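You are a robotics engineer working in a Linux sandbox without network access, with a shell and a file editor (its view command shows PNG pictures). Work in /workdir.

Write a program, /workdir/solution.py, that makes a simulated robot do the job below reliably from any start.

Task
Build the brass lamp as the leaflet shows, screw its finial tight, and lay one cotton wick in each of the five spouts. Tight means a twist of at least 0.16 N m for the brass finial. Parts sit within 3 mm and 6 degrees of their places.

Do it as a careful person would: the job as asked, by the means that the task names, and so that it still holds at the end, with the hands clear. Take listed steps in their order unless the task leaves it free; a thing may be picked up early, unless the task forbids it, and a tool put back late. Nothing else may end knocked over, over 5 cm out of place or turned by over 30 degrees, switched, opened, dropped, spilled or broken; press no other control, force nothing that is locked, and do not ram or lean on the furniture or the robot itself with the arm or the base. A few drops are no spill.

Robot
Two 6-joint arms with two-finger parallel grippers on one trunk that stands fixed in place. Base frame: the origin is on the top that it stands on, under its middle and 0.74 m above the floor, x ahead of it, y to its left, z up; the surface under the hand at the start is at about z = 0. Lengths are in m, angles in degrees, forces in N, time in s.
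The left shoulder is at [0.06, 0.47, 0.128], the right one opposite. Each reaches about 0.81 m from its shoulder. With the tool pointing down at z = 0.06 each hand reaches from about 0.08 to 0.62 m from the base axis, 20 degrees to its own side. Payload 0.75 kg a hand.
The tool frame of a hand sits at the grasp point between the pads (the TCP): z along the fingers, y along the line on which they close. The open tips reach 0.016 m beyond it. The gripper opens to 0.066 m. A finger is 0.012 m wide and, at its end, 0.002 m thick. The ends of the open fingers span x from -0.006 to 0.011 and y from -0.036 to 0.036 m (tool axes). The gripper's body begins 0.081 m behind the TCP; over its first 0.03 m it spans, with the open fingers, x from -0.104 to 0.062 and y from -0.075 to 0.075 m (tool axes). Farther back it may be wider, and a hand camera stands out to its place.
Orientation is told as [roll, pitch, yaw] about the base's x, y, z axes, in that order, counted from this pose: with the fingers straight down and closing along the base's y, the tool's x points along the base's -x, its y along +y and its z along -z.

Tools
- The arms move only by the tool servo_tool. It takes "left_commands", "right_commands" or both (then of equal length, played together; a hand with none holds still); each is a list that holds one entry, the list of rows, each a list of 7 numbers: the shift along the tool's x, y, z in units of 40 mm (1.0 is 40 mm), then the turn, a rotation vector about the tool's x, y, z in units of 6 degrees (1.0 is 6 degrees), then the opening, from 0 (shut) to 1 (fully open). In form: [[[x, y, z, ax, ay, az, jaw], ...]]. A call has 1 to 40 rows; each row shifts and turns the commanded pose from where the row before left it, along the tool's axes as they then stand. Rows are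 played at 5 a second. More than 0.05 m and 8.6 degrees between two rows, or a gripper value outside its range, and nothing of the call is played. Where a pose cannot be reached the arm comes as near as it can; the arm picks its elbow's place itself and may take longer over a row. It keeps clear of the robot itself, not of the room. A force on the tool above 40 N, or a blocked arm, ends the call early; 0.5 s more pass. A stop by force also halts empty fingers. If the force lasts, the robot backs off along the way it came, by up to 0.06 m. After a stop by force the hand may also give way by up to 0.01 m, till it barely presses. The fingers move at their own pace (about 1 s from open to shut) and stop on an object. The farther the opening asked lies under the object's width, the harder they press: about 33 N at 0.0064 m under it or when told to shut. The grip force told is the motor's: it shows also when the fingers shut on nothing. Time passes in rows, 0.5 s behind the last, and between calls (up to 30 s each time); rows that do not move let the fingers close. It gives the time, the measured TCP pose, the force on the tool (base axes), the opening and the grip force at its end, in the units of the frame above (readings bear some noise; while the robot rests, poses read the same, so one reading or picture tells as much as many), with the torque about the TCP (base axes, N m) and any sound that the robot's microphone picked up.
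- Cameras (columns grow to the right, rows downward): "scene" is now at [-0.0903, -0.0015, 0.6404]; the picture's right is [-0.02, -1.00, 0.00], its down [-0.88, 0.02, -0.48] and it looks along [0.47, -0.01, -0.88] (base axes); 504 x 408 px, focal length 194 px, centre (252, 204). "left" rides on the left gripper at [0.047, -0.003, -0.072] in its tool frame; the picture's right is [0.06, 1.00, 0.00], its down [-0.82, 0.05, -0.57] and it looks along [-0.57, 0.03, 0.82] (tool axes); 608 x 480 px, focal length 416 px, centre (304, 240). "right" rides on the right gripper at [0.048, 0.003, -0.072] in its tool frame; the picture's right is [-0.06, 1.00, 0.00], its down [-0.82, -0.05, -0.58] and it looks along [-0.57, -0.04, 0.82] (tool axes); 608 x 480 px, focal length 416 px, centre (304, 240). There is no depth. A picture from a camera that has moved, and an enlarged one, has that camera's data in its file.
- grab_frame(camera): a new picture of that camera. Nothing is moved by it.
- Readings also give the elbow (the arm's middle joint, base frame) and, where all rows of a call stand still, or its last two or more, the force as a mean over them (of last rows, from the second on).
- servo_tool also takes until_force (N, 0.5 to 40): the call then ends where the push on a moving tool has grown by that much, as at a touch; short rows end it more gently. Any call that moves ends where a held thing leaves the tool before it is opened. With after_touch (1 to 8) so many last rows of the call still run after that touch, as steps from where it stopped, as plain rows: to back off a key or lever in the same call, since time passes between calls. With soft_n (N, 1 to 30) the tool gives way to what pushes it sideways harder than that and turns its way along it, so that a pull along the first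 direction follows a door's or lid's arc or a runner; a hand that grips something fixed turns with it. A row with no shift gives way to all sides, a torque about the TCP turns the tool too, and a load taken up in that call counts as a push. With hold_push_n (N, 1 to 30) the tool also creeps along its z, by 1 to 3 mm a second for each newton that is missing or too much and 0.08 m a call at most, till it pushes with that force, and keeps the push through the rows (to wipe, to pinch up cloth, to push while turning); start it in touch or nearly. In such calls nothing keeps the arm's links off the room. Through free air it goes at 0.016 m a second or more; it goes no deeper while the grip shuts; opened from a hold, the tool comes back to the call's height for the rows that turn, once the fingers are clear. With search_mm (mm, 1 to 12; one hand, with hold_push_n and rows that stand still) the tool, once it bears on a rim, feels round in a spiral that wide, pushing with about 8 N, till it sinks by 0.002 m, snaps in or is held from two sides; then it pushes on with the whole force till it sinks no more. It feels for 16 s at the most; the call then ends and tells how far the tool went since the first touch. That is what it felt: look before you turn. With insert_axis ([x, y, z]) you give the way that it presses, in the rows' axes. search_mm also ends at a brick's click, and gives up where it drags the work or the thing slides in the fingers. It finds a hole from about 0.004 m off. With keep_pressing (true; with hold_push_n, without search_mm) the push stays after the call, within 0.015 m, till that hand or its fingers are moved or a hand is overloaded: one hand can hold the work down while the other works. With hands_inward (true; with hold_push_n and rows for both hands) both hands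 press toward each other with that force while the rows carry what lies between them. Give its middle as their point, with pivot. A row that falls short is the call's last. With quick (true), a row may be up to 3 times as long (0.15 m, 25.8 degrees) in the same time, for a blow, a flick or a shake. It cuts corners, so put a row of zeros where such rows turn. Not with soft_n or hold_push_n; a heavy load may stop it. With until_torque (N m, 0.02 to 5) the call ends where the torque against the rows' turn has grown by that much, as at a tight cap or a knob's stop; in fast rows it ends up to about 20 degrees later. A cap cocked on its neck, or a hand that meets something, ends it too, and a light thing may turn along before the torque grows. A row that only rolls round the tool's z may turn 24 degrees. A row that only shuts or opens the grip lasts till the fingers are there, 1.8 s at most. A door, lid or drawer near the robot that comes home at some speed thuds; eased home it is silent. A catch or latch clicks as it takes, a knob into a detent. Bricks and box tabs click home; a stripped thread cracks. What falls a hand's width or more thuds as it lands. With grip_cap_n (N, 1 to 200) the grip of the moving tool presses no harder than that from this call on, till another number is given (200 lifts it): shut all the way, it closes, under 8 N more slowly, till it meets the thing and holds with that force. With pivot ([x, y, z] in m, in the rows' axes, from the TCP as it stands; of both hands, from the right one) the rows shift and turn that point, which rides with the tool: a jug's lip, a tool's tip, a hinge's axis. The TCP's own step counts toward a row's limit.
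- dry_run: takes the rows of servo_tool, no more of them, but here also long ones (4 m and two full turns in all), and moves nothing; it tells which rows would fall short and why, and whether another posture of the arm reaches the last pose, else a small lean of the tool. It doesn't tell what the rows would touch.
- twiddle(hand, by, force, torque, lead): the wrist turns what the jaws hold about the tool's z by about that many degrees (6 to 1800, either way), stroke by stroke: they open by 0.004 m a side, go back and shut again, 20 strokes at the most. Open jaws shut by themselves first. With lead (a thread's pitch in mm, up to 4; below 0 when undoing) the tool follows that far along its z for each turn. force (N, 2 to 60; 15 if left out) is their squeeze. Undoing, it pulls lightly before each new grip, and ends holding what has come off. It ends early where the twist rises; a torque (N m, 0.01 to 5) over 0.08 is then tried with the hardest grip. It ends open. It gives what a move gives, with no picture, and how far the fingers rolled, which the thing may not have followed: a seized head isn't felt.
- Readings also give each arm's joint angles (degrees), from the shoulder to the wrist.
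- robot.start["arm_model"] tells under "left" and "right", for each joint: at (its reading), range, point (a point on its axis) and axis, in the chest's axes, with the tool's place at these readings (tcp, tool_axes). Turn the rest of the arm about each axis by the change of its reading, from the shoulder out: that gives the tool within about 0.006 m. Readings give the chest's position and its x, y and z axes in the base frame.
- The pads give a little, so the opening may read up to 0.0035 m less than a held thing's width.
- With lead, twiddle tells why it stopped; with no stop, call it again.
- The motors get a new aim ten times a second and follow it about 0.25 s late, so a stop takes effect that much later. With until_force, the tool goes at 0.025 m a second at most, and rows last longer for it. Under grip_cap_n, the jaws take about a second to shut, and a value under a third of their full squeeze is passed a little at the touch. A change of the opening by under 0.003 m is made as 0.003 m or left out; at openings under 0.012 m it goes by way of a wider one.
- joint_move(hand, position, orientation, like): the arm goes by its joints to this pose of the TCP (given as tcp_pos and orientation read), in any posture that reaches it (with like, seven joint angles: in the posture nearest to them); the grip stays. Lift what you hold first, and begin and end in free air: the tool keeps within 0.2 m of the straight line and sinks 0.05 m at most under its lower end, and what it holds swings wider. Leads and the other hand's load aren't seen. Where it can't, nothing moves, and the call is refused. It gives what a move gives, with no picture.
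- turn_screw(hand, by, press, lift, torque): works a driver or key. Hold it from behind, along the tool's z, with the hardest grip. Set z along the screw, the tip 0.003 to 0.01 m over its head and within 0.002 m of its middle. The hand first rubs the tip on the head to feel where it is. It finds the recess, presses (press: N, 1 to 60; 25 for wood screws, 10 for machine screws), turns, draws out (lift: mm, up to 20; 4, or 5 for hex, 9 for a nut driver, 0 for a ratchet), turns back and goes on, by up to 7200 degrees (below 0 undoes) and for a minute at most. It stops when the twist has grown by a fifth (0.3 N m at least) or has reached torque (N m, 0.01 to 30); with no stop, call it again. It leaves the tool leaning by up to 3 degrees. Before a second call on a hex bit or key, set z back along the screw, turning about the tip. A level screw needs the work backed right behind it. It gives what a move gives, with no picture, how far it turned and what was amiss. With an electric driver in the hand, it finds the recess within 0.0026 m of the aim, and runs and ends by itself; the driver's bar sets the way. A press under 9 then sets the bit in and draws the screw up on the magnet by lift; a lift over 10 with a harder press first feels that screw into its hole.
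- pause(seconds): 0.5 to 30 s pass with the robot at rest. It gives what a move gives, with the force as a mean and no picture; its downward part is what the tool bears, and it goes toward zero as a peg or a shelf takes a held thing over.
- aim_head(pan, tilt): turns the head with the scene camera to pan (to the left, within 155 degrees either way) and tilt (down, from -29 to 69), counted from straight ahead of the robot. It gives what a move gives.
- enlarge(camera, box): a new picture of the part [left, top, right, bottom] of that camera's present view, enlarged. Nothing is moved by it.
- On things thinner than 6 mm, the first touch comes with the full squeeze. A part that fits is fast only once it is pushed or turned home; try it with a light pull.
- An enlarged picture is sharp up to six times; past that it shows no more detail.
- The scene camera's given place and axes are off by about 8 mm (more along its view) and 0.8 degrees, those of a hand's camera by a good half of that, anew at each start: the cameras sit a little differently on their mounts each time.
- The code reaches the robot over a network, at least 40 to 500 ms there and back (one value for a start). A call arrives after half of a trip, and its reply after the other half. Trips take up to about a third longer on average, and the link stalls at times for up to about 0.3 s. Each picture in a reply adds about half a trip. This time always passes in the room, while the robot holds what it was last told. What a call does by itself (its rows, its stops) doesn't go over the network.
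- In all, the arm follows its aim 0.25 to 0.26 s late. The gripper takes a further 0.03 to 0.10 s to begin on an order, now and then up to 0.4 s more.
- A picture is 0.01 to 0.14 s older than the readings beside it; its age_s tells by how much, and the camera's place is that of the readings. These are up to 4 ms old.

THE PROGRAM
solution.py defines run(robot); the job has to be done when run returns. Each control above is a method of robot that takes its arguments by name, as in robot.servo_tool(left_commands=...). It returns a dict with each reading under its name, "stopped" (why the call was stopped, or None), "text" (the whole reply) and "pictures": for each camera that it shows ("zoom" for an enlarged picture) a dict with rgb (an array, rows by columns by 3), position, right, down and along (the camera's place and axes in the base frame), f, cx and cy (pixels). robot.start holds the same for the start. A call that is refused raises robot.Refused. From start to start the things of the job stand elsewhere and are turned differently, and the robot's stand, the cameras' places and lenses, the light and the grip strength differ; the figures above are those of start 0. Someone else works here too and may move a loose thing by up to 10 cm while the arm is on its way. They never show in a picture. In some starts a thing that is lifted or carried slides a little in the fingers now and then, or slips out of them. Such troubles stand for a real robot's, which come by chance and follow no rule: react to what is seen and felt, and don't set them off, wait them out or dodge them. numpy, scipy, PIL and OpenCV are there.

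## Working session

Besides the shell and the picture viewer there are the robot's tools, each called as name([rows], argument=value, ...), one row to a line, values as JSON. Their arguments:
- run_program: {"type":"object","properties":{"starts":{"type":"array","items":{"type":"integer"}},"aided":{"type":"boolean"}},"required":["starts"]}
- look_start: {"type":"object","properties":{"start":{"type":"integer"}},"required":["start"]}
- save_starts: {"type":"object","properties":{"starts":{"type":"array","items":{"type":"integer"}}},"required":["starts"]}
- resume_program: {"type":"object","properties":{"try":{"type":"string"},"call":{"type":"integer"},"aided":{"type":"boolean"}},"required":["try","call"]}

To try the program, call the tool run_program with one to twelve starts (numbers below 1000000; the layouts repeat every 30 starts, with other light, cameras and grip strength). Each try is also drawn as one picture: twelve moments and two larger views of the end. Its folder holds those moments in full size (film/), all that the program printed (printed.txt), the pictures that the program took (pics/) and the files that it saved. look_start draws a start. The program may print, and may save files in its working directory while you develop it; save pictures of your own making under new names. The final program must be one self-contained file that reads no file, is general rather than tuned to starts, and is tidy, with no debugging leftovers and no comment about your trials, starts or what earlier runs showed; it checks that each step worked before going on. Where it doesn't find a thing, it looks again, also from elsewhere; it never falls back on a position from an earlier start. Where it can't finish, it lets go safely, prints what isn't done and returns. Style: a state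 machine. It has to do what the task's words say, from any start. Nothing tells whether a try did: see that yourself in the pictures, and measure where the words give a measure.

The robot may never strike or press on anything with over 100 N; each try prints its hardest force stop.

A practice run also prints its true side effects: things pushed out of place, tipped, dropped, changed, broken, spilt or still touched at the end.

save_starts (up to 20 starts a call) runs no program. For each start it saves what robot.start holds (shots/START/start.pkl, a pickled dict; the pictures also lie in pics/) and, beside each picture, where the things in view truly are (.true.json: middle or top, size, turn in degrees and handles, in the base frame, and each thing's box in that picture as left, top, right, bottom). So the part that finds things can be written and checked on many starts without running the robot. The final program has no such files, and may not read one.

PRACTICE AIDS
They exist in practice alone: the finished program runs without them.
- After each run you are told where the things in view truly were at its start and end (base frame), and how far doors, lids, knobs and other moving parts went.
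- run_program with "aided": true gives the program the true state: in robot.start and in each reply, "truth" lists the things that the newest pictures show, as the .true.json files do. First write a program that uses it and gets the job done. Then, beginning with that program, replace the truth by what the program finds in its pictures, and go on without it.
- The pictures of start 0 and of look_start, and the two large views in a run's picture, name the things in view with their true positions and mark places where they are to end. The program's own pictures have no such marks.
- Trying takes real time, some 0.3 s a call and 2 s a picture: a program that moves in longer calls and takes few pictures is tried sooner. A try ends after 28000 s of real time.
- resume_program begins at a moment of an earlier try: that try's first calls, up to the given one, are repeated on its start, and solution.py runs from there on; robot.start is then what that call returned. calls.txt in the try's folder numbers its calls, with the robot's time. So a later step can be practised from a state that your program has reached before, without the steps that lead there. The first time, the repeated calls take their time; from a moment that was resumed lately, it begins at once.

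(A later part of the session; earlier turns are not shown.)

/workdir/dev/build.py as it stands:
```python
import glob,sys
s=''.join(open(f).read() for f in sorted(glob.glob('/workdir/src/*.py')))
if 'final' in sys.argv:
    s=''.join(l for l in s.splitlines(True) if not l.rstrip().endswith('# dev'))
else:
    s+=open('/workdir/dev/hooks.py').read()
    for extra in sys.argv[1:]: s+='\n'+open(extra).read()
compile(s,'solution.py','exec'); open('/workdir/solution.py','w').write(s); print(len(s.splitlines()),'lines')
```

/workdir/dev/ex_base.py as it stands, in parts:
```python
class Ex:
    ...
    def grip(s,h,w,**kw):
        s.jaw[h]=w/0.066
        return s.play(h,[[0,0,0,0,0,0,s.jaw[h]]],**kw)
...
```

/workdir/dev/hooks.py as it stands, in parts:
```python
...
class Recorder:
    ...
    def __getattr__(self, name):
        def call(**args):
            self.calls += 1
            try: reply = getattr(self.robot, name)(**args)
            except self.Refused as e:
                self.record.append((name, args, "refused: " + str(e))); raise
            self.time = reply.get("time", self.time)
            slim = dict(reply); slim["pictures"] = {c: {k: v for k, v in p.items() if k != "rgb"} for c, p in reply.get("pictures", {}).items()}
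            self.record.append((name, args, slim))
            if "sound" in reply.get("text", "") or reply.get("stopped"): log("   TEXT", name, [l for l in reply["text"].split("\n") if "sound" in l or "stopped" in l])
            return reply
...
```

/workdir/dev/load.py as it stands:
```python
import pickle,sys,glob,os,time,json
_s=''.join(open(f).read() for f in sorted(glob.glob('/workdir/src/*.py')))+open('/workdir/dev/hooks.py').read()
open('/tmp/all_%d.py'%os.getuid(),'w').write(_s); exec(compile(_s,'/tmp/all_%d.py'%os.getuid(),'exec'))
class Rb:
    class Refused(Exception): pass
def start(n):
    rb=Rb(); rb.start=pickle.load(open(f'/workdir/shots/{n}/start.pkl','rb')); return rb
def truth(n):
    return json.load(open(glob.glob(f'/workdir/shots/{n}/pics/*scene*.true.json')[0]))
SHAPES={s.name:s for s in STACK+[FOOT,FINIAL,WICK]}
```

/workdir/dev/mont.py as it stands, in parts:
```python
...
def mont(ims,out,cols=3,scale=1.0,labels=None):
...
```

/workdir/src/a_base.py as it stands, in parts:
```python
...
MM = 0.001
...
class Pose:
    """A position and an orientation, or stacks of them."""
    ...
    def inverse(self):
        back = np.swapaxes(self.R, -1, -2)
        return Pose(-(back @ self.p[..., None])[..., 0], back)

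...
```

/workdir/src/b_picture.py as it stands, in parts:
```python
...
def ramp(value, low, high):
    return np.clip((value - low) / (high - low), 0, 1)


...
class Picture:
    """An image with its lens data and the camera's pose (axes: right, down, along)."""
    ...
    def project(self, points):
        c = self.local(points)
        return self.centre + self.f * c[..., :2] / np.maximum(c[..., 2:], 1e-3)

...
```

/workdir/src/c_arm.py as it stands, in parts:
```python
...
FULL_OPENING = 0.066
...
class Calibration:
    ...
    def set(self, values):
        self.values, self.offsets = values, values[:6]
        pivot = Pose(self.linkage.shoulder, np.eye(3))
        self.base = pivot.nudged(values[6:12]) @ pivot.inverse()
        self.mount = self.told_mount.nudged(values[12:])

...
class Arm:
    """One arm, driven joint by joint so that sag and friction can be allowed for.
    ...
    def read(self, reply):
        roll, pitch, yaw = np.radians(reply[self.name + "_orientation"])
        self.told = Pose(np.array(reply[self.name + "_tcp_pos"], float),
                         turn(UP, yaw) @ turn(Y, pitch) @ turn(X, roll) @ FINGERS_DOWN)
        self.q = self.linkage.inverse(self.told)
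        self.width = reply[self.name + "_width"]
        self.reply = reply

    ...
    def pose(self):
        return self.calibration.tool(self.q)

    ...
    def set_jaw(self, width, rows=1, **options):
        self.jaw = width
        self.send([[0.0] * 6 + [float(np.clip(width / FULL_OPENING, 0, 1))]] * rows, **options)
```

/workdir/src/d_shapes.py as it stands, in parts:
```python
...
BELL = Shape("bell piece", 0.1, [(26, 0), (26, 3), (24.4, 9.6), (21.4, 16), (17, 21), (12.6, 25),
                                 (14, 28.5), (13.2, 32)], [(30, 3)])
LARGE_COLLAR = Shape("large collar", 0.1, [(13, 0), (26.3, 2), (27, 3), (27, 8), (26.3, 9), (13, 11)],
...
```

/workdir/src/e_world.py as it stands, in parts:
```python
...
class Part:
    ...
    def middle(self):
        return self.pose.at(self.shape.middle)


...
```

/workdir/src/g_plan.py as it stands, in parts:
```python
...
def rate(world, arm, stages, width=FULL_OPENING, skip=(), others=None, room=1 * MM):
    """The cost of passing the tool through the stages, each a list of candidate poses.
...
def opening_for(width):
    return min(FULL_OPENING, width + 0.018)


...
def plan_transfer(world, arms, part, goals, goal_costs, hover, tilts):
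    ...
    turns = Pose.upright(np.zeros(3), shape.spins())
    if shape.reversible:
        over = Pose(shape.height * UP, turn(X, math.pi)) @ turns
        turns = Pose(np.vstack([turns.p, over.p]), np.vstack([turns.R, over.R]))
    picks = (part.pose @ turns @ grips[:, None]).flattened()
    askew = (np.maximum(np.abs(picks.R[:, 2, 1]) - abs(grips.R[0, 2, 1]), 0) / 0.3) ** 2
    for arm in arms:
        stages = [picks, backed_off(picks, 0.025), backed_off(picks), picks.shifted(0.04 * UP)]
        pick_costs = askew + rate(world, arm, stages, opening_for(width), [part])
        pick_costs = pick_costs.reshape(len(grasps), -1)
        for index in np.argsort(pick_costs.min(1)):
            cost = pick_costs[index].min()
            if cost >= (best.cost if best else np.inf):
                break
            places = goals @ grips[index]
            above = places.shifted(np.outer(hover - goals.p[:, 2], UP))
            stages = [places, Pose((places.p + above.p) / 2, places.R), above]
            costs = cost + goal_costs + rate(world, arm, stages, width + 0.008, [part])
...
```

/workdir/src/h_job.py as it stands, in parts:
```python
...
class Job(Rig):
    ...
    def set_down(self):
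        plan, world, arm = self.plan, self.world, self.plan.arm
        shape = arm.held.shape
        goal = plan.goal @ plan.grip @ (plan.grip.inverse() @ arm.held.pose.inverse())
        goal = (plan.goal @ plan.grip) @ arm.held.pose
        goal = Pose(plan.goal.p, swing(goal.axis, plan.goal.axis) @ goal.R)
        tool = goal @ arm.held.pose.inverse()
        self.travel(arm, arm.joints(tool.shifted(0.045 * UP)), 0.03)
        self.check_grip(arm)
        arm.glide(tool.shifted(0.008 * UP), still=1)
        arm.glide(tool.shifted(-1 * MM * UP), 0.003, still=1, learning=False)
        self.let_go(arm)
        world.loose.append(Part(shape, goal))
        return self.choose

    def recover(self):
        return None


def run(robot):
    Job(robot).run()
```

View /workdir/start0/pics/000_scene.png

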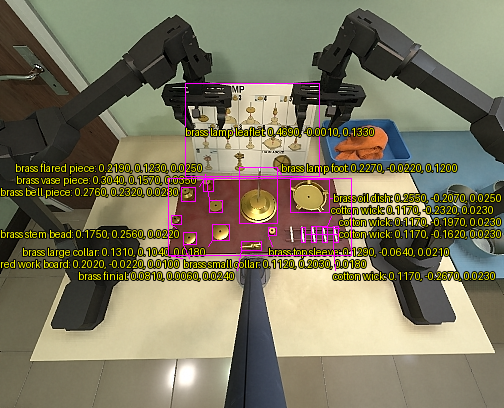

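```bash
cd /workdir && python - <<'E'
import re
p='src/g_plan.py'; s=open(p).read()
s=s.replace("""        pick_costs = askew + rate(world, arm, stages, opening_for(width), [part])
""","""        crossing = 3 * ramp(-arm.side * part.middle[1], -0.05, 0.2)
        pick_costs = askew + crossing + rate(world, arm, stages, opening_for(width), [part])
""")
open(p,'w').write(s)
p='src/h_job.py'; s=open(p).read()
s=s.replace("""        goal = plan.goal @ plan.grip @ (plan.grip.inverse() @ arm.held.pose.inverse())
""","")
open(p,'w').write(s)
E
python dev/t14.py 0 1; python dev/build.py
```

```text
start 0 [ 0.23 -0.02  0.01]
  cal [7, 7] 0.2807016372680664
  bell piece    plan_threading left  cost 1.6 tilt  50 slide   1 [ -74.   18.  117.   44.   78. -140.] [ -89.   35.   80.   53.   74. -109.] 1.3s
  large collar  plan_threading left  cost 1.7 tilt  55 slide   1 [-106.   20.  125.   69.   62. -140.] [ -89.   26.   98.   67.   56. -110.] 1.8s
  vase piece    plan_threading left  cost 0.7 tilt  35 slide   1 [ -68.   22.   99.   33.   76. -125.] [-84.  26.  78.  36.  70. -85.] 1.5s
  small collar  plan_threading left  cost 0.8 tilt  30 slide   1 [-57.   3. 135. -36.  56. 127.] [-62.  21.  80. -28.  64.  68.] 2.0s
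  stem bead     plan_threading left  cost 1.2 tilt  15 slide   1 [ -72.   -3.  136.   16.   56. -130.] [-76.  27.  65.  13.  80. -57.] 1.7s
  flared piece  plan_threading left  cost 0.4 tilt  15 slide   1 [-65.   7. 121.  -1.  37.   4.] [-71.  22.  67.   0.  76.  -1.] 1.7s
  oil dish      plan_threading right cost 0.5 tilt  24 slide   1 [ 77.   8. 121. -25.  61.  22.] [ 85.  11.  80. -23.  83. -25.] 2.7s
  top sleeve    plan_threading right cost 1.1 tilt  15 slide   1 [  87.   15.  112.  -17.   46. -115.] [  75.   17.   70.  -12.   84. -125.] 2.3s
  finial        plan_laying    right cost 3.1 tilt 110 slide -194 [ 80.  18. 108.  24.  38. -31.] [85. 28. 91. -7. 43. 19.] 0.7s
start 1 [0.28 0.08 0.01]
  cal [7, 7] 0.24967169761657715
  bell piece    plan_threading left  cost 1.3 tilt  55 slide   1 [ -52.   20.  118.   44.   83. -146.] [ -83.   30.   92.   54.   81. -123.] 1.6s
  large collar  plan_threading left  cost 0.8 tilt  55 slide   1 [-67.  16. 116. -30.  64. 130.] [-39.  23. 102. -60.  72. 120.] 1.2s
  vase piece    plan_threading left  cost 0.7 tilt  35 slide   1 [ -66.   10.  119.   45.   53. -107.] [-76.  13.  98.  38.  65. -91.] 1.4s
  small collar  plan_threading left  cost 1.2 tilt  30 slide   1 [-46.  -1. 140. -21.  67. 152.] [-48.  18.  86. -31.  79.  99.] 1.7s
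  stem bead     plan_threading left  cost 1.1 tilt  10 slide   1 [-48.  -6. 140.  -0.  57.  -1.] [-56.  21.  74.  -9.  89. -66.] 1.9s
  flared piece  plan_threading left  cost 0.3 tilt   0 slide   1 [-85.  22.  99.   0.  59. -64.] [-61.  18.  72.   0.  90. -61.] 1.9s
  oil dish      plan_threading right cost 0.5 tilt  24 slide   1 [ 74.  26.  94. -24.  69.  14.] [ 78.  26.  59. -17.  80. -54.] 2.7s
  top sleeve    plan_threading left  cost 0.9 tilt   0 slide   1 [-78.  24.  96.   0.  61.  62.] [-61.  18.  66.   0.  95.  59.] 1.9s
  finial        plan_standing  left  cost 2.1 tilt  45 slide -206 [-33.  21. 113. -32.  80. 147.] [-84.  30.  99.  25.  90.  27.] 0.4s
1844 lines
```

run_program(starts=[0])

```text
start 0: the program ran to its end; ended at 112 s after 50 calls; force stops 0; side effects: none; picture: runs/009_start0/film.png
truly, at the start (base frame, m): brass lamp foot middle [0.227, -0.022, 0.12], turned 90.0 degrees; brass bell piece middle [0.276, 0.232, 0.028], turned -77.0 degrees; brass large collar middle [0.131, 0.104, 0.018], turned 103.0 degrees; brass vase piece middle [0.304, 0.157, 0.035], turned -146.0 degrees; brass small collar middle [0.112, 0.203, 0.018], turned 90.0 degrees; brass stem bead middle [0.175, 0.256, 0.022], turned -62.0 degrees; brass flared piece middle [0.219, 0.123, 0.025], turned 122.0 degrees; brass top sleeve middle [0.129, -0.064, 0.021], turned 33.0 degrees; brass oil dish middle [0.255, -0.207, 0.025], turned -80.0 degrees; cotton wick middle [0.117, -0.162, 0.023], turned 0.0 degrees; cotton wick middle [0.117, -0.197, 0.023], turned 0.0 degrees; cotton wick middle [0.117, -0.232, 0.023], turned 0.0 degrees; cotton wick middle [0.117, -0.267, 0.023], turned 0.0 degrees; brass finial middle [0.081, 0.006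, 0.024], turned -174.0 degrees; brass lamp leaflet middle [0.469, -0.001, 0.133], turned -93.0 degrees; red work board middle [0.202, -0.022, 0.01], turned -90.0 degrees
truly, at the end (base frame, m): brass lamp foot middle [0.227, -0.022, 0.12], turned 90.0 degrees; brass bell piece middle [0.277, 0.192, 0.028], turned -94.0 degrees; brass large collar middle [0.131, 0.104, 0.018], turned 103.0 degrees; brass vase piece middle [0.307, 0.153, 0.035], turned -143.0 degrees; brass small collar middle [0.112, 0.203, 0.018], turned 90.0 degrees; brass stem bead middle [0.175, 0.256, 0.022], turned -63.0 degrees; brass flared piece middle [0.219, 0.123, 0.025], turned 122.0 degrees; brass top sleeve middle [0.129, -0.064, 0.021], turned 33.0 degrees; brass oil dish middle [0.255, -0.207, 0.025], turned -80.0 degrees; cotton wick middle [0.117, -0.162, 0.023], turned 0.0 degrees; cotton wick middle [0.117, -0.197, 0.023], turned 0.0 degrees; cotton wick middle [0.117, -0.232, 0.023], turned 0.0 degrees; cotton wick middle [0.117, -0.267, 0.023], turned 0.0 degrees; brass finial middle [0.081, 0.006, 0.024], turned -174.0 degrees; brass lamp leaflet middle [0.469, -0.001, 0.133], turned -93.0 degrees; red work board middle [0.202, -0.022, 0.01], turned -90.0 degrees
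truly, parts that move: door lever turns from 0 (shut) to 40 (open) degrees: -0 at the start, -0 to -0 on the way, -0 at the end
mall collar [123.74 193.61  17.41] 0.02 0.97
[  9     7]    flared piece [230.24 113.3   24.49] 0.03 0.95
[  9     7]    top sleeve [139.21 -72.99  20.84] 0.10 0.94
[  9     7]    finial [91.93 -2.48 23.62] 90.58 0.88
[  9     7]    wick [ 126.55 -206.13   23.2 ] 90.00 0.00
[  9     7]    wick [ 126.53 -171.06   23.2 ] 90.00 0.00
[  9     7]    wick [ 126.49 -136.02   23.2 ] 90.00 0.00
[  9     7]    wick [ 126.04 -241.25   23.2 ] 90.00 0.00
[  9     7]    wick [ 126.07 -276.35   23.2 ] 90.00 0.00
[  9     7] STATE calibrate_arms
[ 11    15] cal 1 0.87 [-0.62  0.05  0.04  1.8  -0.86  2.02]
[ 13    21] cal 2 0.93 [-0.65  0.17  0.05  1.84 -1.27  1.96]
[ 15    27] cal 3 0.71 [-0.5   0.04  0.1   1.92 -1.15  2.34]
[ 17    30] cal 4 0.96 [-0.48 -0.08  0.17  1.82 -1.14  2.39]
[ 19    34] cal 5 0.96 [-0.35 -0.18  0.59  1.79 -1.36  2.65]
[ 22    45] cal 6 1.00 [-0.35 -0.21  0.62  1.79 -1.35  2.66]
[ 24    48] cal 7 0.82 [-0.37 -0.1   0.32  1.87 -1.18  2.57]
[ 24    48] calibrated left [0.83 1.02 1.07 1.33 1.78 1.03 0.8 ] [-0.4  -0.09  0.23  1.84 -1.11  2.49] [ 10.49 -11.47  -0.61] [ 0.05  0.02 -0.4 ] [ 7.39 -2.09 -7.82]
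[ 27    60] cal 1 0.95 [-0.58 -0.03  0.02  3.37  0.16  0.54]
[ 29    65] cal 2 0.73 [-0.6   0.14  0.19  3.34 -0.66  0.52]
[ 31    72] cal 3 0.75 [-0.62  0.06  0.05  3.51 -1.    0.53]
[ 33    78] cal 4 0.64 [-0.74 -0.18 -0.02  3.55 -0.84  0.33]
[ 35    81] cal 5 0.99 [-0.71 -0.27  0.07  3.54 -0.91  0.46]
[ 37    85] cal 6 0.91 [-0.72 -0.22  0.03  3.53 -0.9   0.47]
[ 39    90] cal 7 0.32 [-0.74  0.08 -0.14  3.46 -0.78  0.43]
[ 39    90] calibrated right [1.07 0.34 2.44 2.54 1.61 0.85 2.77] [-0.73  0.1  -0.19  3.45 -0.74  0.46] [  4.84 -12.24  -1.63] [ 0.34  0.12 -0.73] [ 1.3  -1.63  0.11]
[ 40    95] STATE choose
[ 40    95] plan bell piece plan_threading left 1.51 tilt 55.00 goal z 0.00 [ -77.31   16.06  124.52   52.43   74.45 -143.76] [ -88.57   26.07   98.57   66.41   56.75 -113.95]
[ 40    95] STATE pick
[ 42   100] close look 0.95094573 [ 0.29 -0.52 -0.15] [ 0.01  0.23 -2.  ]
[ 46   106] at grasp [ 0.8  -0.11 -0.44]
[ 47   108] closed 26.30 27.31 32.70
[ 49   109] in hand 0.67 94 [ 0.93 -0.51  0.81] [ 0.    0.49 -0.  ] 26.30
[ 49   109] STATE thread
[ 50   112]    TEXT servo_tool ['stopped in row 6 (left hand): the held thing left the tool; the commanded pose is now the measured one']
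Setback: the left arm was stopped: stopped in row 6 (left hand): the held thing left the tool; the commanded pose is now the measured one
[ 50   112] STATE recover
```

View /workdir/runs/009_start0/film.png

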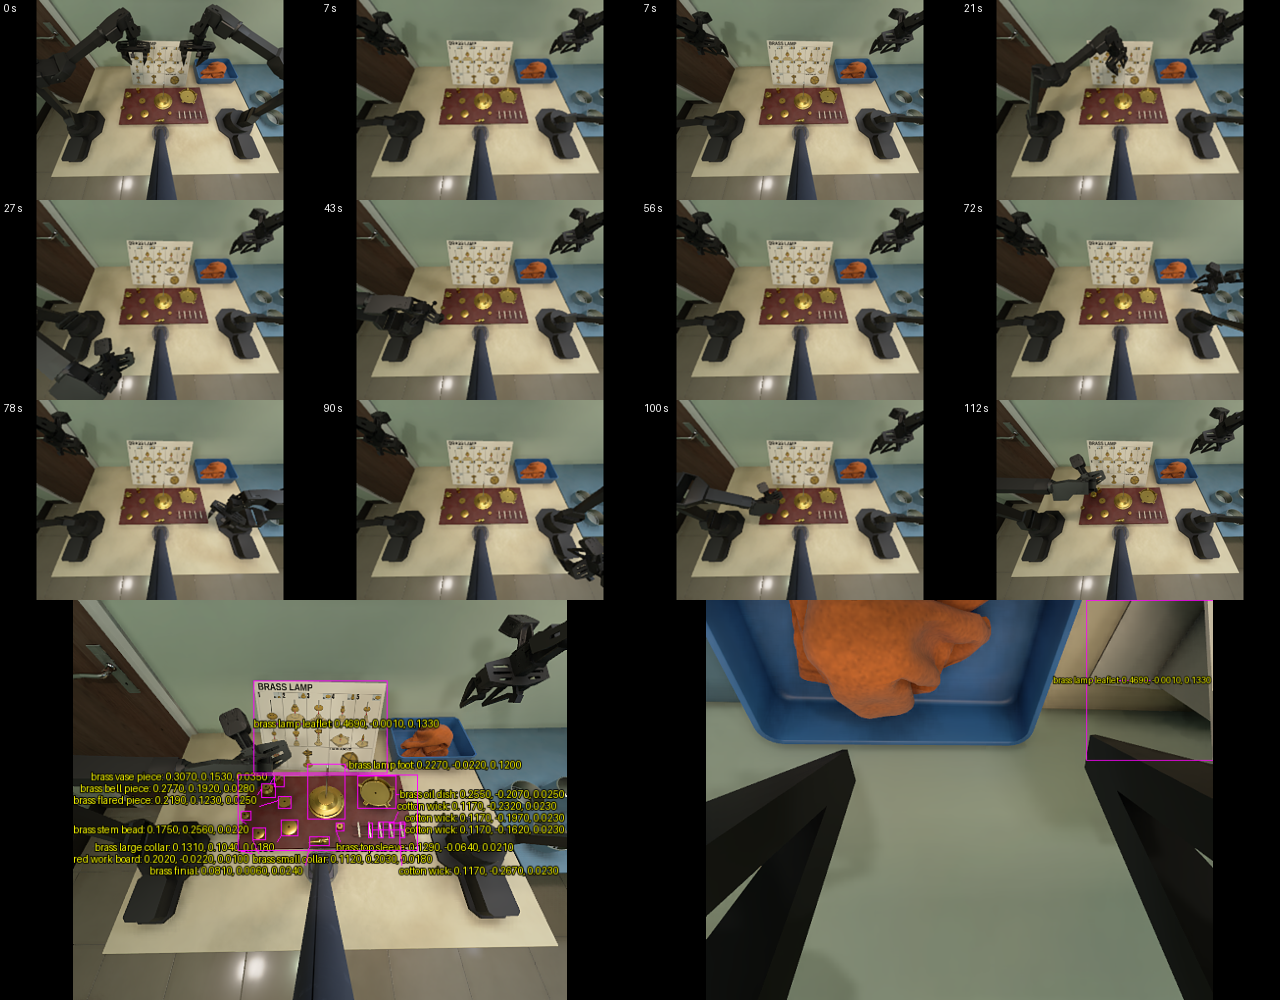

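```bash
cd /workdir && ls runs/009_start0 runs/009_start0/pics runs/009_start0/film; cat runs/009_start0/calls.txt | tail -14; cat dev/mont.py dev/t7.py
```

```text
runs/009_start0:
calls.txt
film
film.png
pics
printed.txt
rec.pkl
solution.py

runs/009_start0/film:
00_0s.png
01_7s.png
02_7s.png
03_21s.png
04_27s.png
05_43s.png
06_56s.png
07_72s.png
08_78s.png
09_90s.png
10_100s.png
11_112s.png

runs/009_start0/pics:
000_left.json
000_left.png
000_right.json
000_right.png
000_scene.json
000_scene.png
001_scene.json
001_scene.png
007_scene.json
007_scene.png
008_zoom.json
008_zoom.png
009_zoom.json
009_zoom.png
010_zoom.json
010_zoom.png
013_left.json
013_left.png
016_left.json
016_left.png
019_left.json
019_left.png
021_left.json
021_left.png
024_left.json
024_left.png
028_left.json
028_left.png
030_left.json
030_left.png
034_right.json
034_right.png
037_right.json
037_right.png
040_right.json
040_right.png
043_right.json
043_right.png
045_right.json
045_right.png
048_right.json
048_right.png
051_right.json
051_right.png
055_zoom.json
055_zoom.png
063_zoom.json
063_zoom.png
37 85.2 s grab_frame
38 90.4 s servo_tool
39 90.4 s grab_frame
40 95.3 s servo_tool
41 100.4 s servo_tool
42 100.5 s enlarge
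43 102.4 s servo_tool
44 104.2 s servo_tool
45 105.3 s servo_tool
46 106.5 s servo_tool
47 107.7 s servo_tool
48 109.3 s servo_tool
49 109.4 s enlarge
50 111.9 s servo_tool
import sys,pickle
from PIL import Image, ImageDraw
def mont(ims,out,cols=3,scale=1.0,labels=None):
    ims=[Image.fromarray(i) if not isinstance(i,Image.Image) else i for i in ims]
    w=int(max(i.size[0] for i in ims)*scale); h=int(max(i.size[1] for i in ims)*scale)
    W=Image.new('RGB',(w*min(cols,len(ims)),h*((len(ims)+cols-1)//cols)))
    for k,i in enumerate(ims):
        i=i.resize((int(i.size[0]*scale),int(i.size[1]*scale)),Image.LANCZOS)
        if labels: ImageDraw.Draw(i).text((3,3),str(labels[k]),fill=(0,255,255))
        W.paste(i,((k%cols)*w,(k//cols)*h))
    W.save(out)
if __name__=="__main__":
    L=pickle.load(open(sys.argv[1],'rb'))
    idx=[int(x) for x in sys.argv[2].split(',')]
    mont([L[i]['pic']['rgb'][::-1,::-1] if L[i]['cam']!='scene' else L[i]['pic']['rgb'] for i in idx],'/workdir/pics/a.png',int(sys.argv[3]),float(sys.argv[4]),[f"{i} {L[i]['tag']}" for i in idx])
exec(open('/workdir/dev/load.py').read())
from mont import mont
L=pickle.load(open('../runs/006_start0/log.pkl','rb')); rb=start(0); T=truth(0)['things']
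arms={h:Arm(rb,h) for h in('left','right')}
for h in arms: arms[h].calibration.set(pickle.load(open(f'cal2_0_{h}.pkl','rb')))
def pic(i):
    l=L[i]; a=arms[l['cam']]; p=Picture(l['pic']); p.pose=a.calibration.camera(a.linkage.inverse(p.told@a.calibration.told_mount.inverse())); return p
def draw(p,groups,flip=True,k=2):
    im=cv2.resize((255*(p.rgb/255)**0.7).astype(np.uint8),None,fx=k,fy=k,interpolation=cv2.INTER_CUBIC)
    for pts,n,j in groups:
        for u in p.project(pts): cv2.circle(im,tuple(np.int32((u+0.5)*k*8-4).tolist()),12,(0,255,255) if j is brass_edge else (0,255,0),-1,cv2.LINE_AA,3)
    return np.ascontiguousarray(im[::-1,::-1]) if flip else im
if __name__=='__main__':
  ims=[]
  for i,s,nm in((7,FOOT,'foot'),(13,SLEEVE,'sleeve'),(15,FINIAL,'finial'),(19,BELL,'bell'),(21,VASE,'vase'),(23,FLARED,'flared'),(25,LARGE_COLLAR,'large'),(27,SMALL_COLLAR,'small'),(29,BEAD,'bead')):
    t=[t for t in T if nm in t['name']][0]; p=pic(i); pose=Pose.upright([*t['centre'][:2],0.012])
    if s is FINIAL: ax=heading(-174*DEG-math.pi/2)*-1; pose=Pose.along(np.array(t['centre'])-0.031*ax,ax)
    t0=time.time(); f=fit_outline(s.outline,[p],pose,spread(np.array([.002,.002,.0005]),0.1*DEG if s is not FINIAL else 5*DEG),(30,15,8,4))
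    print(nm,np.degrees(s.rests),s.reversible,f.pose.minus(pose)*1000,f.support,f.count,time.time()-t0)
    ims.append(draw(p,s.outline(p,f.pose)))
  mont(ims,'../pics/a.png',3,0.53)
```

```bash
cd /workdir && cat > dev/rec.py <<'E'
exec(open('/workdir/dev/load.py').read())
sys.path.insert(0,'/workdir/dev')
from mont import mont
from PIL import Image
class Run:
    def __init__(self,tag):
        self.dir=glob.glob(f'/workdir/runs/{tag}*')[0]; d=pickle.load(open(self.dir+'/rec.pkl','rb'))
        self.start,self.record,self.kept,self.state=d['start'],d['record'],d['kept'],d['state']
        files=sorted(f for f in glob.glob(self.dir+'/pics/*.png') if not os.path.basename(f).startswith('000'))
        files.sort(key=lambda f:int(os.path.basename(f).split('_')[0]))
        calls=[i+1 for i,r in enumerate(self.record) if not isinstance(r[2],str) and r[2].get('pictures')]
        self.files=dict(zip(calls,files[len(files)-len(calls):]))
    def data(self,call):
        p=dict(list(self.record[call-1][2]['pictures'].values())[0]); p['rgb']=np.array(Image.open(self.files[call]).convert('RGB')); return p
    def picture(self,entry):
        _,call,p,R=entry; pic=Picture(self.data(call)); pic.pose=Pose(p,R); return pic
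    def arms(self):
        rb=Rb(); rb.start=self.start; arms={h:Arm(rb,h) for h in('left','right')}
        for h in arms:
            arms[h].calibration.told_mount=Pose(*self.state['mount'][h]); arms[h].calibration.set(self.state['cal'][h])
        return arms
    def show(self,calls,cols=3,scale=1.0,out='/workdir/pics/a.png'):
        ims=[]
        for c in calls:
            a=self.record[c-1][1]; rgb=self.data(c)['rgb']
            rgb=(255*(rgb/255)**0.75).astype(np.uint8)
            ims.append(rgb if a.get('camera')=='scene' else np.ascontiguousarray(rgb[::-1,::-1]))
        mont(ims,out,cols,scale,['%d %s'%(c,self.record[c-1][1].get('camera')) for c in calls])
P=lambda e:Pose(e[1],e[2])
def draw(p,groups,flip=True,k=1):
    im=cv2.resize((255*(p.rgb/255)**0.7).astype(np.uint8),None,fx=k,fy=k,interpolation=cv2.INTER_CUBIC)
    for pts,n,j in groups:
        for u in p.project(pts): cv2.circle(im,tuple(np.int32((u+0.5)*k*8-4).tolist()),12,(0,255,255) if j is brass_edge else (0,255,0),-1,cv2.LINE_AA,3)
    return np.ascontiguousarray(im[::-1,::-1]) if flip else im
if __name__=='__main__':
    r=Run(sys.argv[1])
    if len(sys.argv)>2: r.show([int(c) for c in sys.argv[2].split(',')],int(sys.argv[3]) if len(sys.argv)>3 else 3,float(sys.argv[4]) if len(sys.argv)>4 else 1)
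    else: print(list(r.files))
E
python dev/rec.py 009 42,49 2; python - <<'E'
import sys; sys.argv=['x']; __name__='x'
exec(open('/workdir/dev/rec.py').read())
r=Run('009')
for i in range(44,50):
    print(i+1,r.record[i][0]); print(r.record[i][2]['text'][:900])
E
```

```text
45 servo_tool
time: 105.3
left_tcp_pos: [0.2683, 0.239, 0.0514]
left_orientation: [-2.1, -54.4, 34.3]
left_contact_force: [-1.7, 4.8, 1.2]
left_mean force: [-1.29, 5.14, 1.68]
left_moment: [-0.16, 0.08, -0.13]
left_width: 0.045
left_grip_force: 0.0
left_joint angles: [77.5, 15.3, 0.0, 126.0, -53.2, 73.3, 143.4]
left_elbow: [0.09, 0.337, 0.402]
right_tcp_pos: [0.3709, -0.4163, 0.2967]
right_orientation: [0.0, -20.1, 10.0]
right_contact_force: [1.4, -0.3, -0.6]
right_mean force: [1.25, 0.65, -0.99]
right_moment: [-0.02, 0.02, -0.02]
right_width: 0.066
right_grip_force: 0.1
right_joint angles: [9.8, -20.3, 0.0, 99.8, 0.0, 80.4, -0.3]
right_elbow: [0.013, -0.4779, 0.43]
left joints allow a turn about the tool's z of: [310.0, -30.0]
chest position: [0.0001, 0.0002, 0.128]
chest axes: [[1.0, 0.0, 0.0], [0.0, 1.0, 0.0], [0.0, 0.0, 1.0]]
head pan, tilt: [-1.3, 61.6]
46 servo_tool
time: 106.5
left_tcp_pos: [0.2705, 0.2361, 0.0517]
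left_orientation: [-2.1, -54.2, 33.9]
left_contact_force: [-0.9, 1.1, 1.2]
left_mean force: [-1.26, 3.11, 1.44]
left_moment: [0.12, -0.03, 0.11]
left_width: 0.045
left_grip_force: 0.1
left_joint angles: [77.2, 15.4, 0.0, 125.5, -53.5, 73.1, 142.8]
left_elbow: [0.09, 0.337, 0.402]
right_tcp_pos: [0.371, -0.4163, 0.2969]
right_orientation: [0.0, -20.1, 10.0]
right_contact_force: [1.8, 0.1, -0.6]
right_mean force: [0.78, 0.69, -0.32]
right_moment: [-0.06, 0.04, 0.0]
right_width: 0.066
right_grip_force: 0.0
right_joint angles: [9.8, -20.3, 0.0, 99.8, 0.0, 80.4, -0.3]
right_elbow: [0.013, -0.4779, 0.43]
left joints allow a turn about the tool's z of: [310.0, -30.0]
chest position: [0.0001, 0.0002, 0.128]
chest axes: [[1.0, 0.0, 0.0], [0.0, 1.0, 0.0], [0.0, 0.0, 1.0]]
head pan, tilt: [-1.3, 61.6]
47 servo_tool
time: 107.7
left_tcp_pos: [0.2706, 0.236, 0.0517]
left_orientation: [-2.3, -54.2, 34.1]
left_contact_force: [-2.0, 4.3, 2.6]
left_mean force: [-1.54, 3.97, 2.48]
left_moment: [0.08, 0.11, -0.02]
left_width: 0.0263
left_grip_force: 32.7
left_joint angles: [77.2, 15.4, 0.0, 125.5, -53.5, 73.1, 142.9]
left_elbow: [0.09, 0.3359, 0.4011]
right_tcp_pos: [0.3709, -0.4163, 0.2972]
right_orientation: [0.0, -20.2, 10.0]
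right_contact_force: [1.9, 0.6, -0.2]
right_mean force: [1.24, 0.6, -0.57]
right_moment: [-0.03, 0.07, -0.03]
right_width: 0.066
right_grip_force: 0.1
right_joint angles: [9.8, -20.3, 0.0, 99.8, 0.0, 80.4, -0.3]
right_elbow: [0.012, -0.4781, 0.4301]
left joints allow a turn about the tool's z of: [310.0, -30.0]
chest position: [0.0001, 0.0002, 0.128]
chest axes: [[1.0, 0.0, 0.0], [0.0, 1.0, 0.0], [0.0, 0.0, 1.0]]
head pan, tilt: [-1.3, 61.6]
48 servo_tool
time: 109.3
left_tcp_pos: [0.2691, 0.2362, 0.0897]
left_orientation: [-2.1, -53.5, 34.1]
left_contact_force: [1.3, -1.8, -8.7]
left_moment: [-0.12, 0.03, -0.13]
left_width: 0.0263
left_grip_force: 32.8
left_joint angles: [77.2, 9.3, 0.0, 124.0, -51.3, 77.2, 136.6]
left_elbow: [0.0839, 0.3651, 0.4142]
right_tcp_pos: [0.3709, -0.4163, 0.2974]
right_orientation: [0.0, -20.2, 10.0]
right_contact_force: [0.7, 0.5, 0.3]
right_moment: [-0.02, 0.09, -0.01]
right_width: 0.066
right_grip_force: 0.0
right_joint angles: [9.8, -20.3, 0.0, 99.8, 0.0, 80.4, -0.3]
right_elbow: [0.012, -0.4781, 0.4301]
left joints allow a turn about the tool's z of: [310.0, -30.0]
chest position: [0.0001, 0.0002, 0.128]
chest axes: [[1.0, 0.0, 0.0], [0.0, 1.0, 0.0], [0.0, 0.0, 1.0]]
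head pan, tilt: [-1.3, 61.6]
49 enlarge
1.48 times; it has an f, cx and cy of its own
50 servo_tool
time: 111.9
left_tcp_pos: [0.2715, 0.1573, 0.2153]
left_orientation: [-19.0, -46.8, 36.4]
left_contact_force: [0.0, -0.9, 0.3]
left_moment: [0.09, 0.0, 0.03]
left_width: 0.0
left_grip_force: 23.3
left_joint angles: [79.7, 0.0, 0.0, 106.1, -50.6, 80.2, 119.8]
left_elbow: [0.0711, 0.4119, 0.4281]
right_tcp_pos: [0.3711, -0.4172, 0.2977]
right_orientation: [-0.2, -20.3, 10.0]
right_contact_force: [1.1, -0.8, 0.4]
right_moment: [0.01, 0.07, 0.01]
right_width: 0.066
right_grip_force: 0.2
right_joint angles: [9.7, -20.3, 0.0, 99.8, -0.1, 80.4, -0.3]
right_elbow: [0.012, -0.4781, 0.4301]
left joints allow a turn about the tool's z of: [290.0, -50.0]
chest position: [0.0001, 0.0002, 0.128]
chest axes: [[1.0, 0.0, 0.0], [0.0, 1.0, 0.0], [0.0, 0.0, 1.0]]
head pan, tilt: [-1.3, 61.6]
heard: thud
stopped in row 6 (left hand): the held thing left the tool; the commanded pose is now the measured one
```

View /workdir/pics/a.png

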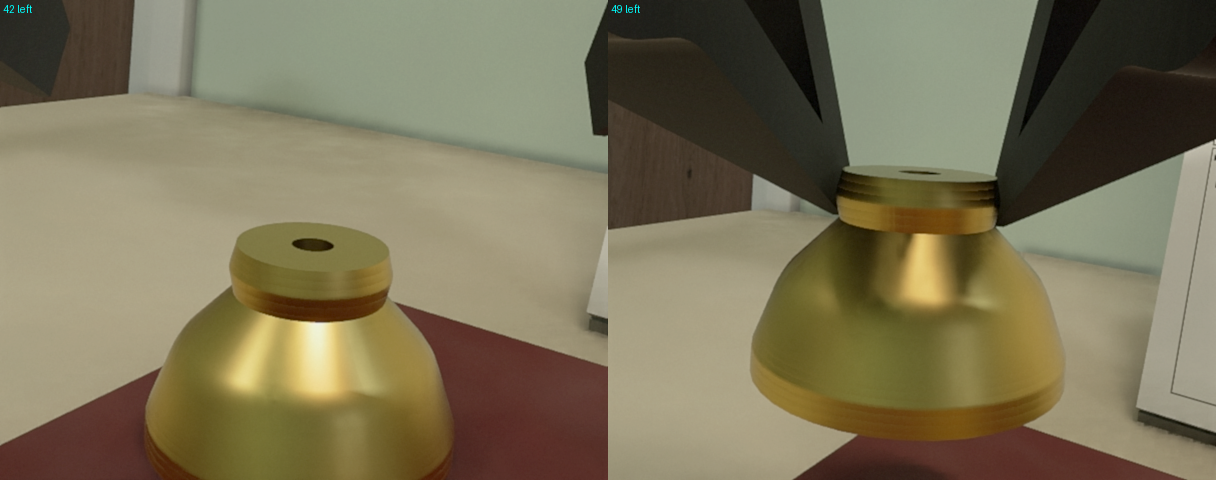

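```bash
cd /workdir && python - <<'E'
p='src/h_job.py'; s=open(p).read()
s=s.replace("""    def recover(self):
        return None
""","""    def recover(self):
        for arm in self.arms.values():
            arm.read(self.robot.pause(seconds=0.5))
            if arm.held and arm.width > 2 * MM:
                return None
            arm.held = None
            arm.set_jaw(FULL_OPENING, 2)
        return self.survey
""")
open(p,'w').write(s)
p='dev/hooks.py'; s=open(p).read()
s=s.replace('if "sound" in reply.get("text", "")','if "heard" in reply.get("text", "")').replace('if "sound" in l','if "heard" in l')
open(p,'w').write(s)
p='src/d_shapes.py'; s=open(p).read()
s=s.replace("[(30, 3)])","[(31.5, 6)])")
open(p,'w').write(s)
E
python dev/t14.py 0 | head -4; python dev/build.py
```

```text
start 0 [ 0.23 -0.02  0.01]
  cal [7, 7] 0.21103310585021973
  bell piece    plan_threading left  cost 1.5 tilt  55 slide   1 [ -78.   17.  123.   53.   75. -142.] [ -89.   27.   98.   68.   55. -111.] 1.0s
  large collar  plan_threading left  cost 1.7 tilt  55 slide   1 [-106.   20.  125.   69.   62. -140.] [ -89.   26.   98.   67.   56. -110.] 1.7s
1850 lines
```

run_program(starts=[0,4])

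```text
start 0: the program ran to its end; ended at 268 s after 142 calls; force stops 0; side effects: nv vase piece is still touched; picture: runs/010_start0/film.png
truly, at the start (base frame, m): brass lamp foot middle [0.227, -0.022, 0.12], turned 90.0 degrees; brass bell piece middle [0.276, 0.232, 0.028], turned -77.0 degrees; brass large collar middle [0.131, 0.104, 0.018], turned 103.0 degrees; brass vase piece middle [0.304, 0.157, 0.035], turned -146.0 degrees; brass small collar middle [0.112, 0.203, 0.018], turned 90.0 degrees; brass stem bead middle [0.175, 0.256, 0.022], turned -62.0 degrees; brass flared piece middle [0.219, 0.123, 0.025], turned 122.0 degrees; brass top sleeve middle [0.129, -0.064, 0.021], turned 33.0 degrees; brass oil dish middle [0.255, -0.207, 0.025], turned -80.0 degrees; cotton wick middle [0.117, -0.162, 0.023], turned 0.0 degrees; cotton wick middle [0.117, -0.197, 0.023], turned 0.0 degrees; cotton wick middle [0.117, -0.232, 0.023], turned 0.0 degrees; cotton wick middle [0.117, -0.267, 0.023], turned 0.0 degrees; brass finial middle [0.081, 0.006, 0.024], turned -174.0 degrees; brass lamp leaflet middle [0.469, -0.001, 0.133], turned -93.0 degrees; red work board middle [0.202, -0.022, 0.01], turned -90.0 degrees
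truly, at the end (base frame, m): brass lamp foot middle [0.24, -0.011, 0.12], turned 87.0 degrees; brass bell piece middle [0.24, -0.011, 0.06], turned -100.0 degrees; brass large collar middle [0.24, -0.011, 0.082], turned 114.0 degrees; brass vase piece middle [0.228, -0.02, 0.265], turned 166.0 degrees; brass small collar middle [0.112, 0.203, 0.018], turned 90.0 degrees; brass stem bead middle [0.175, 0.256, 0.022], turned -62.0 degrees; brass flared piece middle [0.219, 0.123, 0.025], turned 122.0 degrees; brass top sleeve middle [0.129, -0.064, 0.021], turned 33.0 degrees; brass oil dish middle [0.255, -0.206, 0.025], turned -80.0 degrees; cotton wick middle [0.117, -0.162, 0.023], turned 0.0 degrees; cotton wick middle [0.117, -0.197, 0.023], turned 0.0 degrees; cotton wick middle [0.117, -0.232, 0.023], turned 0.0 degrees; cotton wick middle [0.117, -0.267, 0.023], turned 0.0 degrees; brass finial middle [0.081, 0.006, 0.024], turned -174.0 degrees; brass lamp leaflet middle [0.469, -0.001, 0.133], turned -93.0 degrees; red work board middle [0.202, -0.022, 0.01], turned -90.0 degrees
truly, parts that move: door lever turns from 0 (shut) to 40 (open) degrees: -0 at the start, -0 to -0 on the way, -0 at the end
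 -0.17  0.52]
[ 90   188] at grasp [-0.36  0.    0.11]
[ 91   189] closed 50.90 54.00 32.80
[ 93   191] in hand 0.47 74 [-0.6   2.4   1.11] [-0.77  3.45  1.09] 50.90
[ 93   191] STATE thread
[101   208]   sight right sup 0.73 n 74 rod -1.00 0.252 miss 6.61 lean -2.6 moved [ 6.21 -0.99 -0.14] [ 0.89  0.46 -0.  ]
[102   208]   sight left sup 0.71 n 70 rod 0.80 0.269 miss 1.36 lean -1.0 moved [ 6.63 -1.45  0.36] [ 0.23 -0.97  0.  ]
[102   208] measured [7.28 0.31] [-3.04  0.29] gap 11.18 change [ 7.39 -0.45 -0.63]
[108   214]   sight right sup 0.78 n 71 rod -1.00 0.253 miss -0.62 lean -0.2 moved [-0.15 -3.28  0.57] [ 0.89  0.46 -0.  ]
[109   214]   sight left sup 0.44 n 70 rod 0.90 0.267 miss -0.23 lean 0.2 moved [1.05 0.34 0.64] [ 0.22 -0.97  0.  ]
[109   214] measured [-0.73  0.07] [-0.1  -0.22] gap 7.03 change [-0.67  0.87  0.3 ]
[110   218] inside [-0.6   0.66  0.52] [-0.2, -12.4, 1.6]
[111   218]   sight right sup 0.83 n 91 rod -0.90 0.262 miss -0.52 lean -0.0 moved [ 0.38 -3.32  0.25] [ 0.89  0.46 -0.  ]
[112   219]   down [ 0.13  0.82 -1.46] [-1.0, -1.0, 1.7]
[113   221]   down [-0.23  0.22 -0.29] [-1.1, -0.1, 1.3]
[114   223]   down [-0.08  0.08 -0.43] [-0.7, 0.4, 2.1]
[115   225]   down [-0.27  0.07  0.42] [-0.8, 1.7, 3.0]
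[116   227]   release at [-0.24  0.02  0.12]
[119   229] seated 0.57 [-0.52 -2.1   0.74]
[119   229] STATE choose
[119   229] plan vase piece plan_threading left 0.64 tilt 35.00 goal z 0.00 [ -67.35   21.07  101.12   33.03   74.24 -125.89] [-82.89  25.18  78.52  34.19  70.43 -87.24]
[119   229] STATE pick
[121   234] close look 0.88945127 [-0.33 -0.75  0.53] [ 0.04  0.2  -1.19]
[127   242] at grasp [ 0.83 -0.47  0.91]
[128   243] closed 22.40 23.14 33.00
[130   245] in hand 0.61 124 [ 1.56  0.26 -1.3 ] [-1.11  0.55  0.77] 22.40
[130   245] STATE thread
[134   254]   sight right sup 0.74 n 85 rod 3.60 0.114 miss -2.41 lean -0.9 moved [ 0.68 -3.94 -2.15] [ 0.98 -0.22  0.  ]
[135   254]   sight left sup 0.76 n 124 rod 0.00 0.000 miss 0.78 lean -0.3 moved [ 0.2  -0.15 -0.2 ] [-0.14 -0.99  0.  ]
[137   258]   sight right sup 0.43 n 81 rod -4.80 0.017 miss 5.04 lean -1.0 moved [ 1.42  0.28 -1.25] [ 0.53  0.85 -0.  ]
[139   263]   sight right sup 0.80 n 80 rod 3.40 0.219 miss -2.43 lean -0.9 moved [ 0.78 -2.45 -0.7 ] [ 0.98 -0.22  0.  ]
[141   267]   sight right sup 0.44 n 81 rod -4.80 0.016 miss 5.87 lean -1.1 moved [3.23 0.09 1.06] [ 0.54  0.84 -0.  ]
Setback: the vase piece and the rod aren't seen well enough
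[141   267] STATE recover

start 4: the program ran to its end; ended at 281 s after 168 calls; force stops 0; side effects: nv vase piece is still touched; picture: runs/010_start4/film.png
truly, at the start (base frame, m): brass lamp foot middle [0.277, 0.078, 0.12], turned 90.0 degrees; brass bell piece middle [0.337, 0.303, 0.028], turned 90.0 degrees; brass large collar middle [0.128, 0.204, 0.018], turned 45.0 degrees; brass vase piece middle [0.373, 0.208, 0.035], turned 90.0 degrees; brass small collar middle [0.235, 0.3, 0.018], turned 161.0 degrees; brass stem bead middle [0.164, 0.352, 0.022], turned -172.0 degrees; brass flared piece middle [0.252, 0.216, 0.025], turned 90.0 degrees; brass top sleeve middle [0.097, 0.038, 0.009], turned -165.0 degrees; brass oil dish middle [0.305, -0.106, 0.025], turned -80.0 degrees; cotton wick middle [0.167, -0.027, 0.023], turned 0.0 degrees; brass finial middle [0.095, 0.153, 0.015], turned 75.0 degrees; brass lamp leaflet middle [0.516, 0.166, 0.133], turned -87.0 degrees; red work board middle [0.252, 0.078, 0.01], turned -90.0 degrees; orange t-shirt middle [0.53, -0.351, 0.036], its own corners (two of the hem, then the upper outer ends) [[0.609, -0.347, 0.005], [0.537, -0.355, 0.005], [0.481, -0.253, 0.005], [0.585, -0.428, 0.005]], the middle of its top edge [0.446, -0.328, 0.009], 20% lying open; laundry tub middle [0.533, -0.342, 0.035], turned -90.0 degrees
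truly, at the end (base frame, m): brass lamp foot middle [0.277, 0.078, 0.12], turned 90.0 degrees; brass bell piece middle [0.277, 0.077, 0.06], turned 53.0 degrees; brass large collar middle [0.277, 0.077, 0.082], turned 32.0 degrees; brass vase piece middle [0.277, 0.077, 0.252], turned 69.0 degrees; brass small collar middle [0.235, 0.3, 0.018], turned 161.0 degrees; brass stem bead middle [0.164, 0.352, 0.022], turned -172.0 degrees; brass flared piece middle [0.252, 0.216, 0.025], turned 90.0 degrees; brass top sleeve middle [0.097, 0.038, 0.009], turned -165.0 degrees; brass oil dish middle [0.305, -0.106, 0.025], turned -80.0 degrees; cotton wick middle [0.167, -0.027, 0.023], turned 0.0 degrees; brass finial middle [0.095, 0.151, 0.015], turned 100.0 degrees; red work board middle [0.252, 0.078, 0.01], turned -90.0 degrees; brass lamp leaflet middle [0.516, 0.166, 0.133], turned -87.0 degrees
.79 n 76 rod -0.50 0.182 miss 2.22 lean 0.2 moved [ 2.12  0.12 -0.4 ] [ 0.78  0.62 -0.  ]
[128   232]   sight left sup 0.74 n 116 rod 0.00 0.000 miss 0.13 lean 0.2 moved [ 0.05  0.27 -0.09] [ 0.24 -0.97  0.  ]
[130   236]   sight right sup 0.71 n 78 rod 0.10 0.170 miss 1.05 lean -0.1 moved [ 0.84  1.46 -0.56] [ 1.   -0.04  0.  ]
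[132   238]   sight right sup 0.80 n 75 rod -0.50 0.184 miss 2.92 lean 0.2 moved [2.55 0.54 0.78] [ 0.78  0.62 -0.  ]
[132   238] measured [1.16 2.67] [-0.04  0.4 ] gap 10.22 change [ 0.8   2.98 -0.1 ]
[138   245]   sight right sup 0.77 n 75 rod -0.30 0.190 miss -1.54 lean -0.0 moved [ 1.65 -2.95 -0.19] [ 0.78  0.62 -0.  ]
[139   245]   sight left sup 0.71 n 116 rod 0.00 0.000 miss 2.71 lean 0.7 moved [-0.61 -2.73 -0.03] [ 0.27 -0.96  0.  ]
[141   249]   sight right sup 0.75 n 78 rod 0.10 0.199 miss -1.58 lean 0.7 moved [-0.37 -2.94  0.29] [ 1.   -0.03  0.  ]
[143   252]   sight right sup 0.77 n 73 rod -0.40 0.213 miss -1.21 lean -0.1 moved [ 1.49 -2.36  0.79] [ 0.79  0.61 -0.  ]
[143   252] measured [-1.58 -0.22] [ 0.7  -0.97] gap 5.27 change [-0.36  0.4   0.06]
[149   258]   sight right sup 0.77 n 75 rod -0.50 0.216 miss -0.14 lean -0.0 moved [ 1.87 -3.59 -0.25] [ 0.79  0.61 -0.  ]
[150   258]   sight left sup 0.71 n 116 rod 0.00 0.000 miss 2.26 lean -0.3 moved [-0.73 -3.18  0.11] [ 0.25 -0.97  0.  ]
[152   262]   sight right sup 0.74 n 79 rod 0.20 0.197 miss -0.55 lean 0.1 moved [-0.17 -4.2  -0.3 ] [ 1.   -0.04  0.  ]
[154   264]   sight right sup 0.74 n 75 rod -0.60 0.207 miss 0.15 lean -0.0 moved [ 1.54 -2.85 -0.  ] [ 0.78  0.62 -0.  ]
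[154   264] measured [-0.53  0.68] [ 0.05 -0.09] gap 3.60 change [-0.21  0.11  0.09]
[160   271]   sight right sup 0.74 n 74 rod -0.40 0.205 miss -0.08 lean 0.1 moved [ 1.9  -3.61 -0.72] [ 0.78  0.62 -0.  ]
[161   271]   sight left sup 0.72 n 116 rod 0.00 0.000 miss 3.55 lean -0.6 moved [-0.34 -3.3  -0.04] [ 0.26 -0.96  0.  ]
[163   274]   sight right sup 0.71 n 79 rod 0.10 0.201 miss 0.15 lean -0.0 moved [-0.13 -3.86 -1.2 ] [ 1.   -0.03  0.  ]
[165   277]   sight right sup 0.74 n 75 rod -0.40 0.209 miss -0.26 lean -0.2 moved [ 1.71 -3.12 -1.64] [ 0.78  0.62 -0.  ]
[165   277] measured [ 0.14 -0.44] [-0.01 -0.06] gap 3.42 change [-0.1  -0.04 -0.14]
[166   280] inside [ 0.01 -0.48  6.8 ] [1.9, -9.9, 5.3]
[167   280]   sight right sup 0.71 n 74 rod -0.40 0.232 miss -0.83 lean 1.0 moved [ 2.14 -4.2   0.18] [ 0.78  0.62 -0.  ]
Setback: the vase piece didn't go over the rod
[167   280] STATE recover
```

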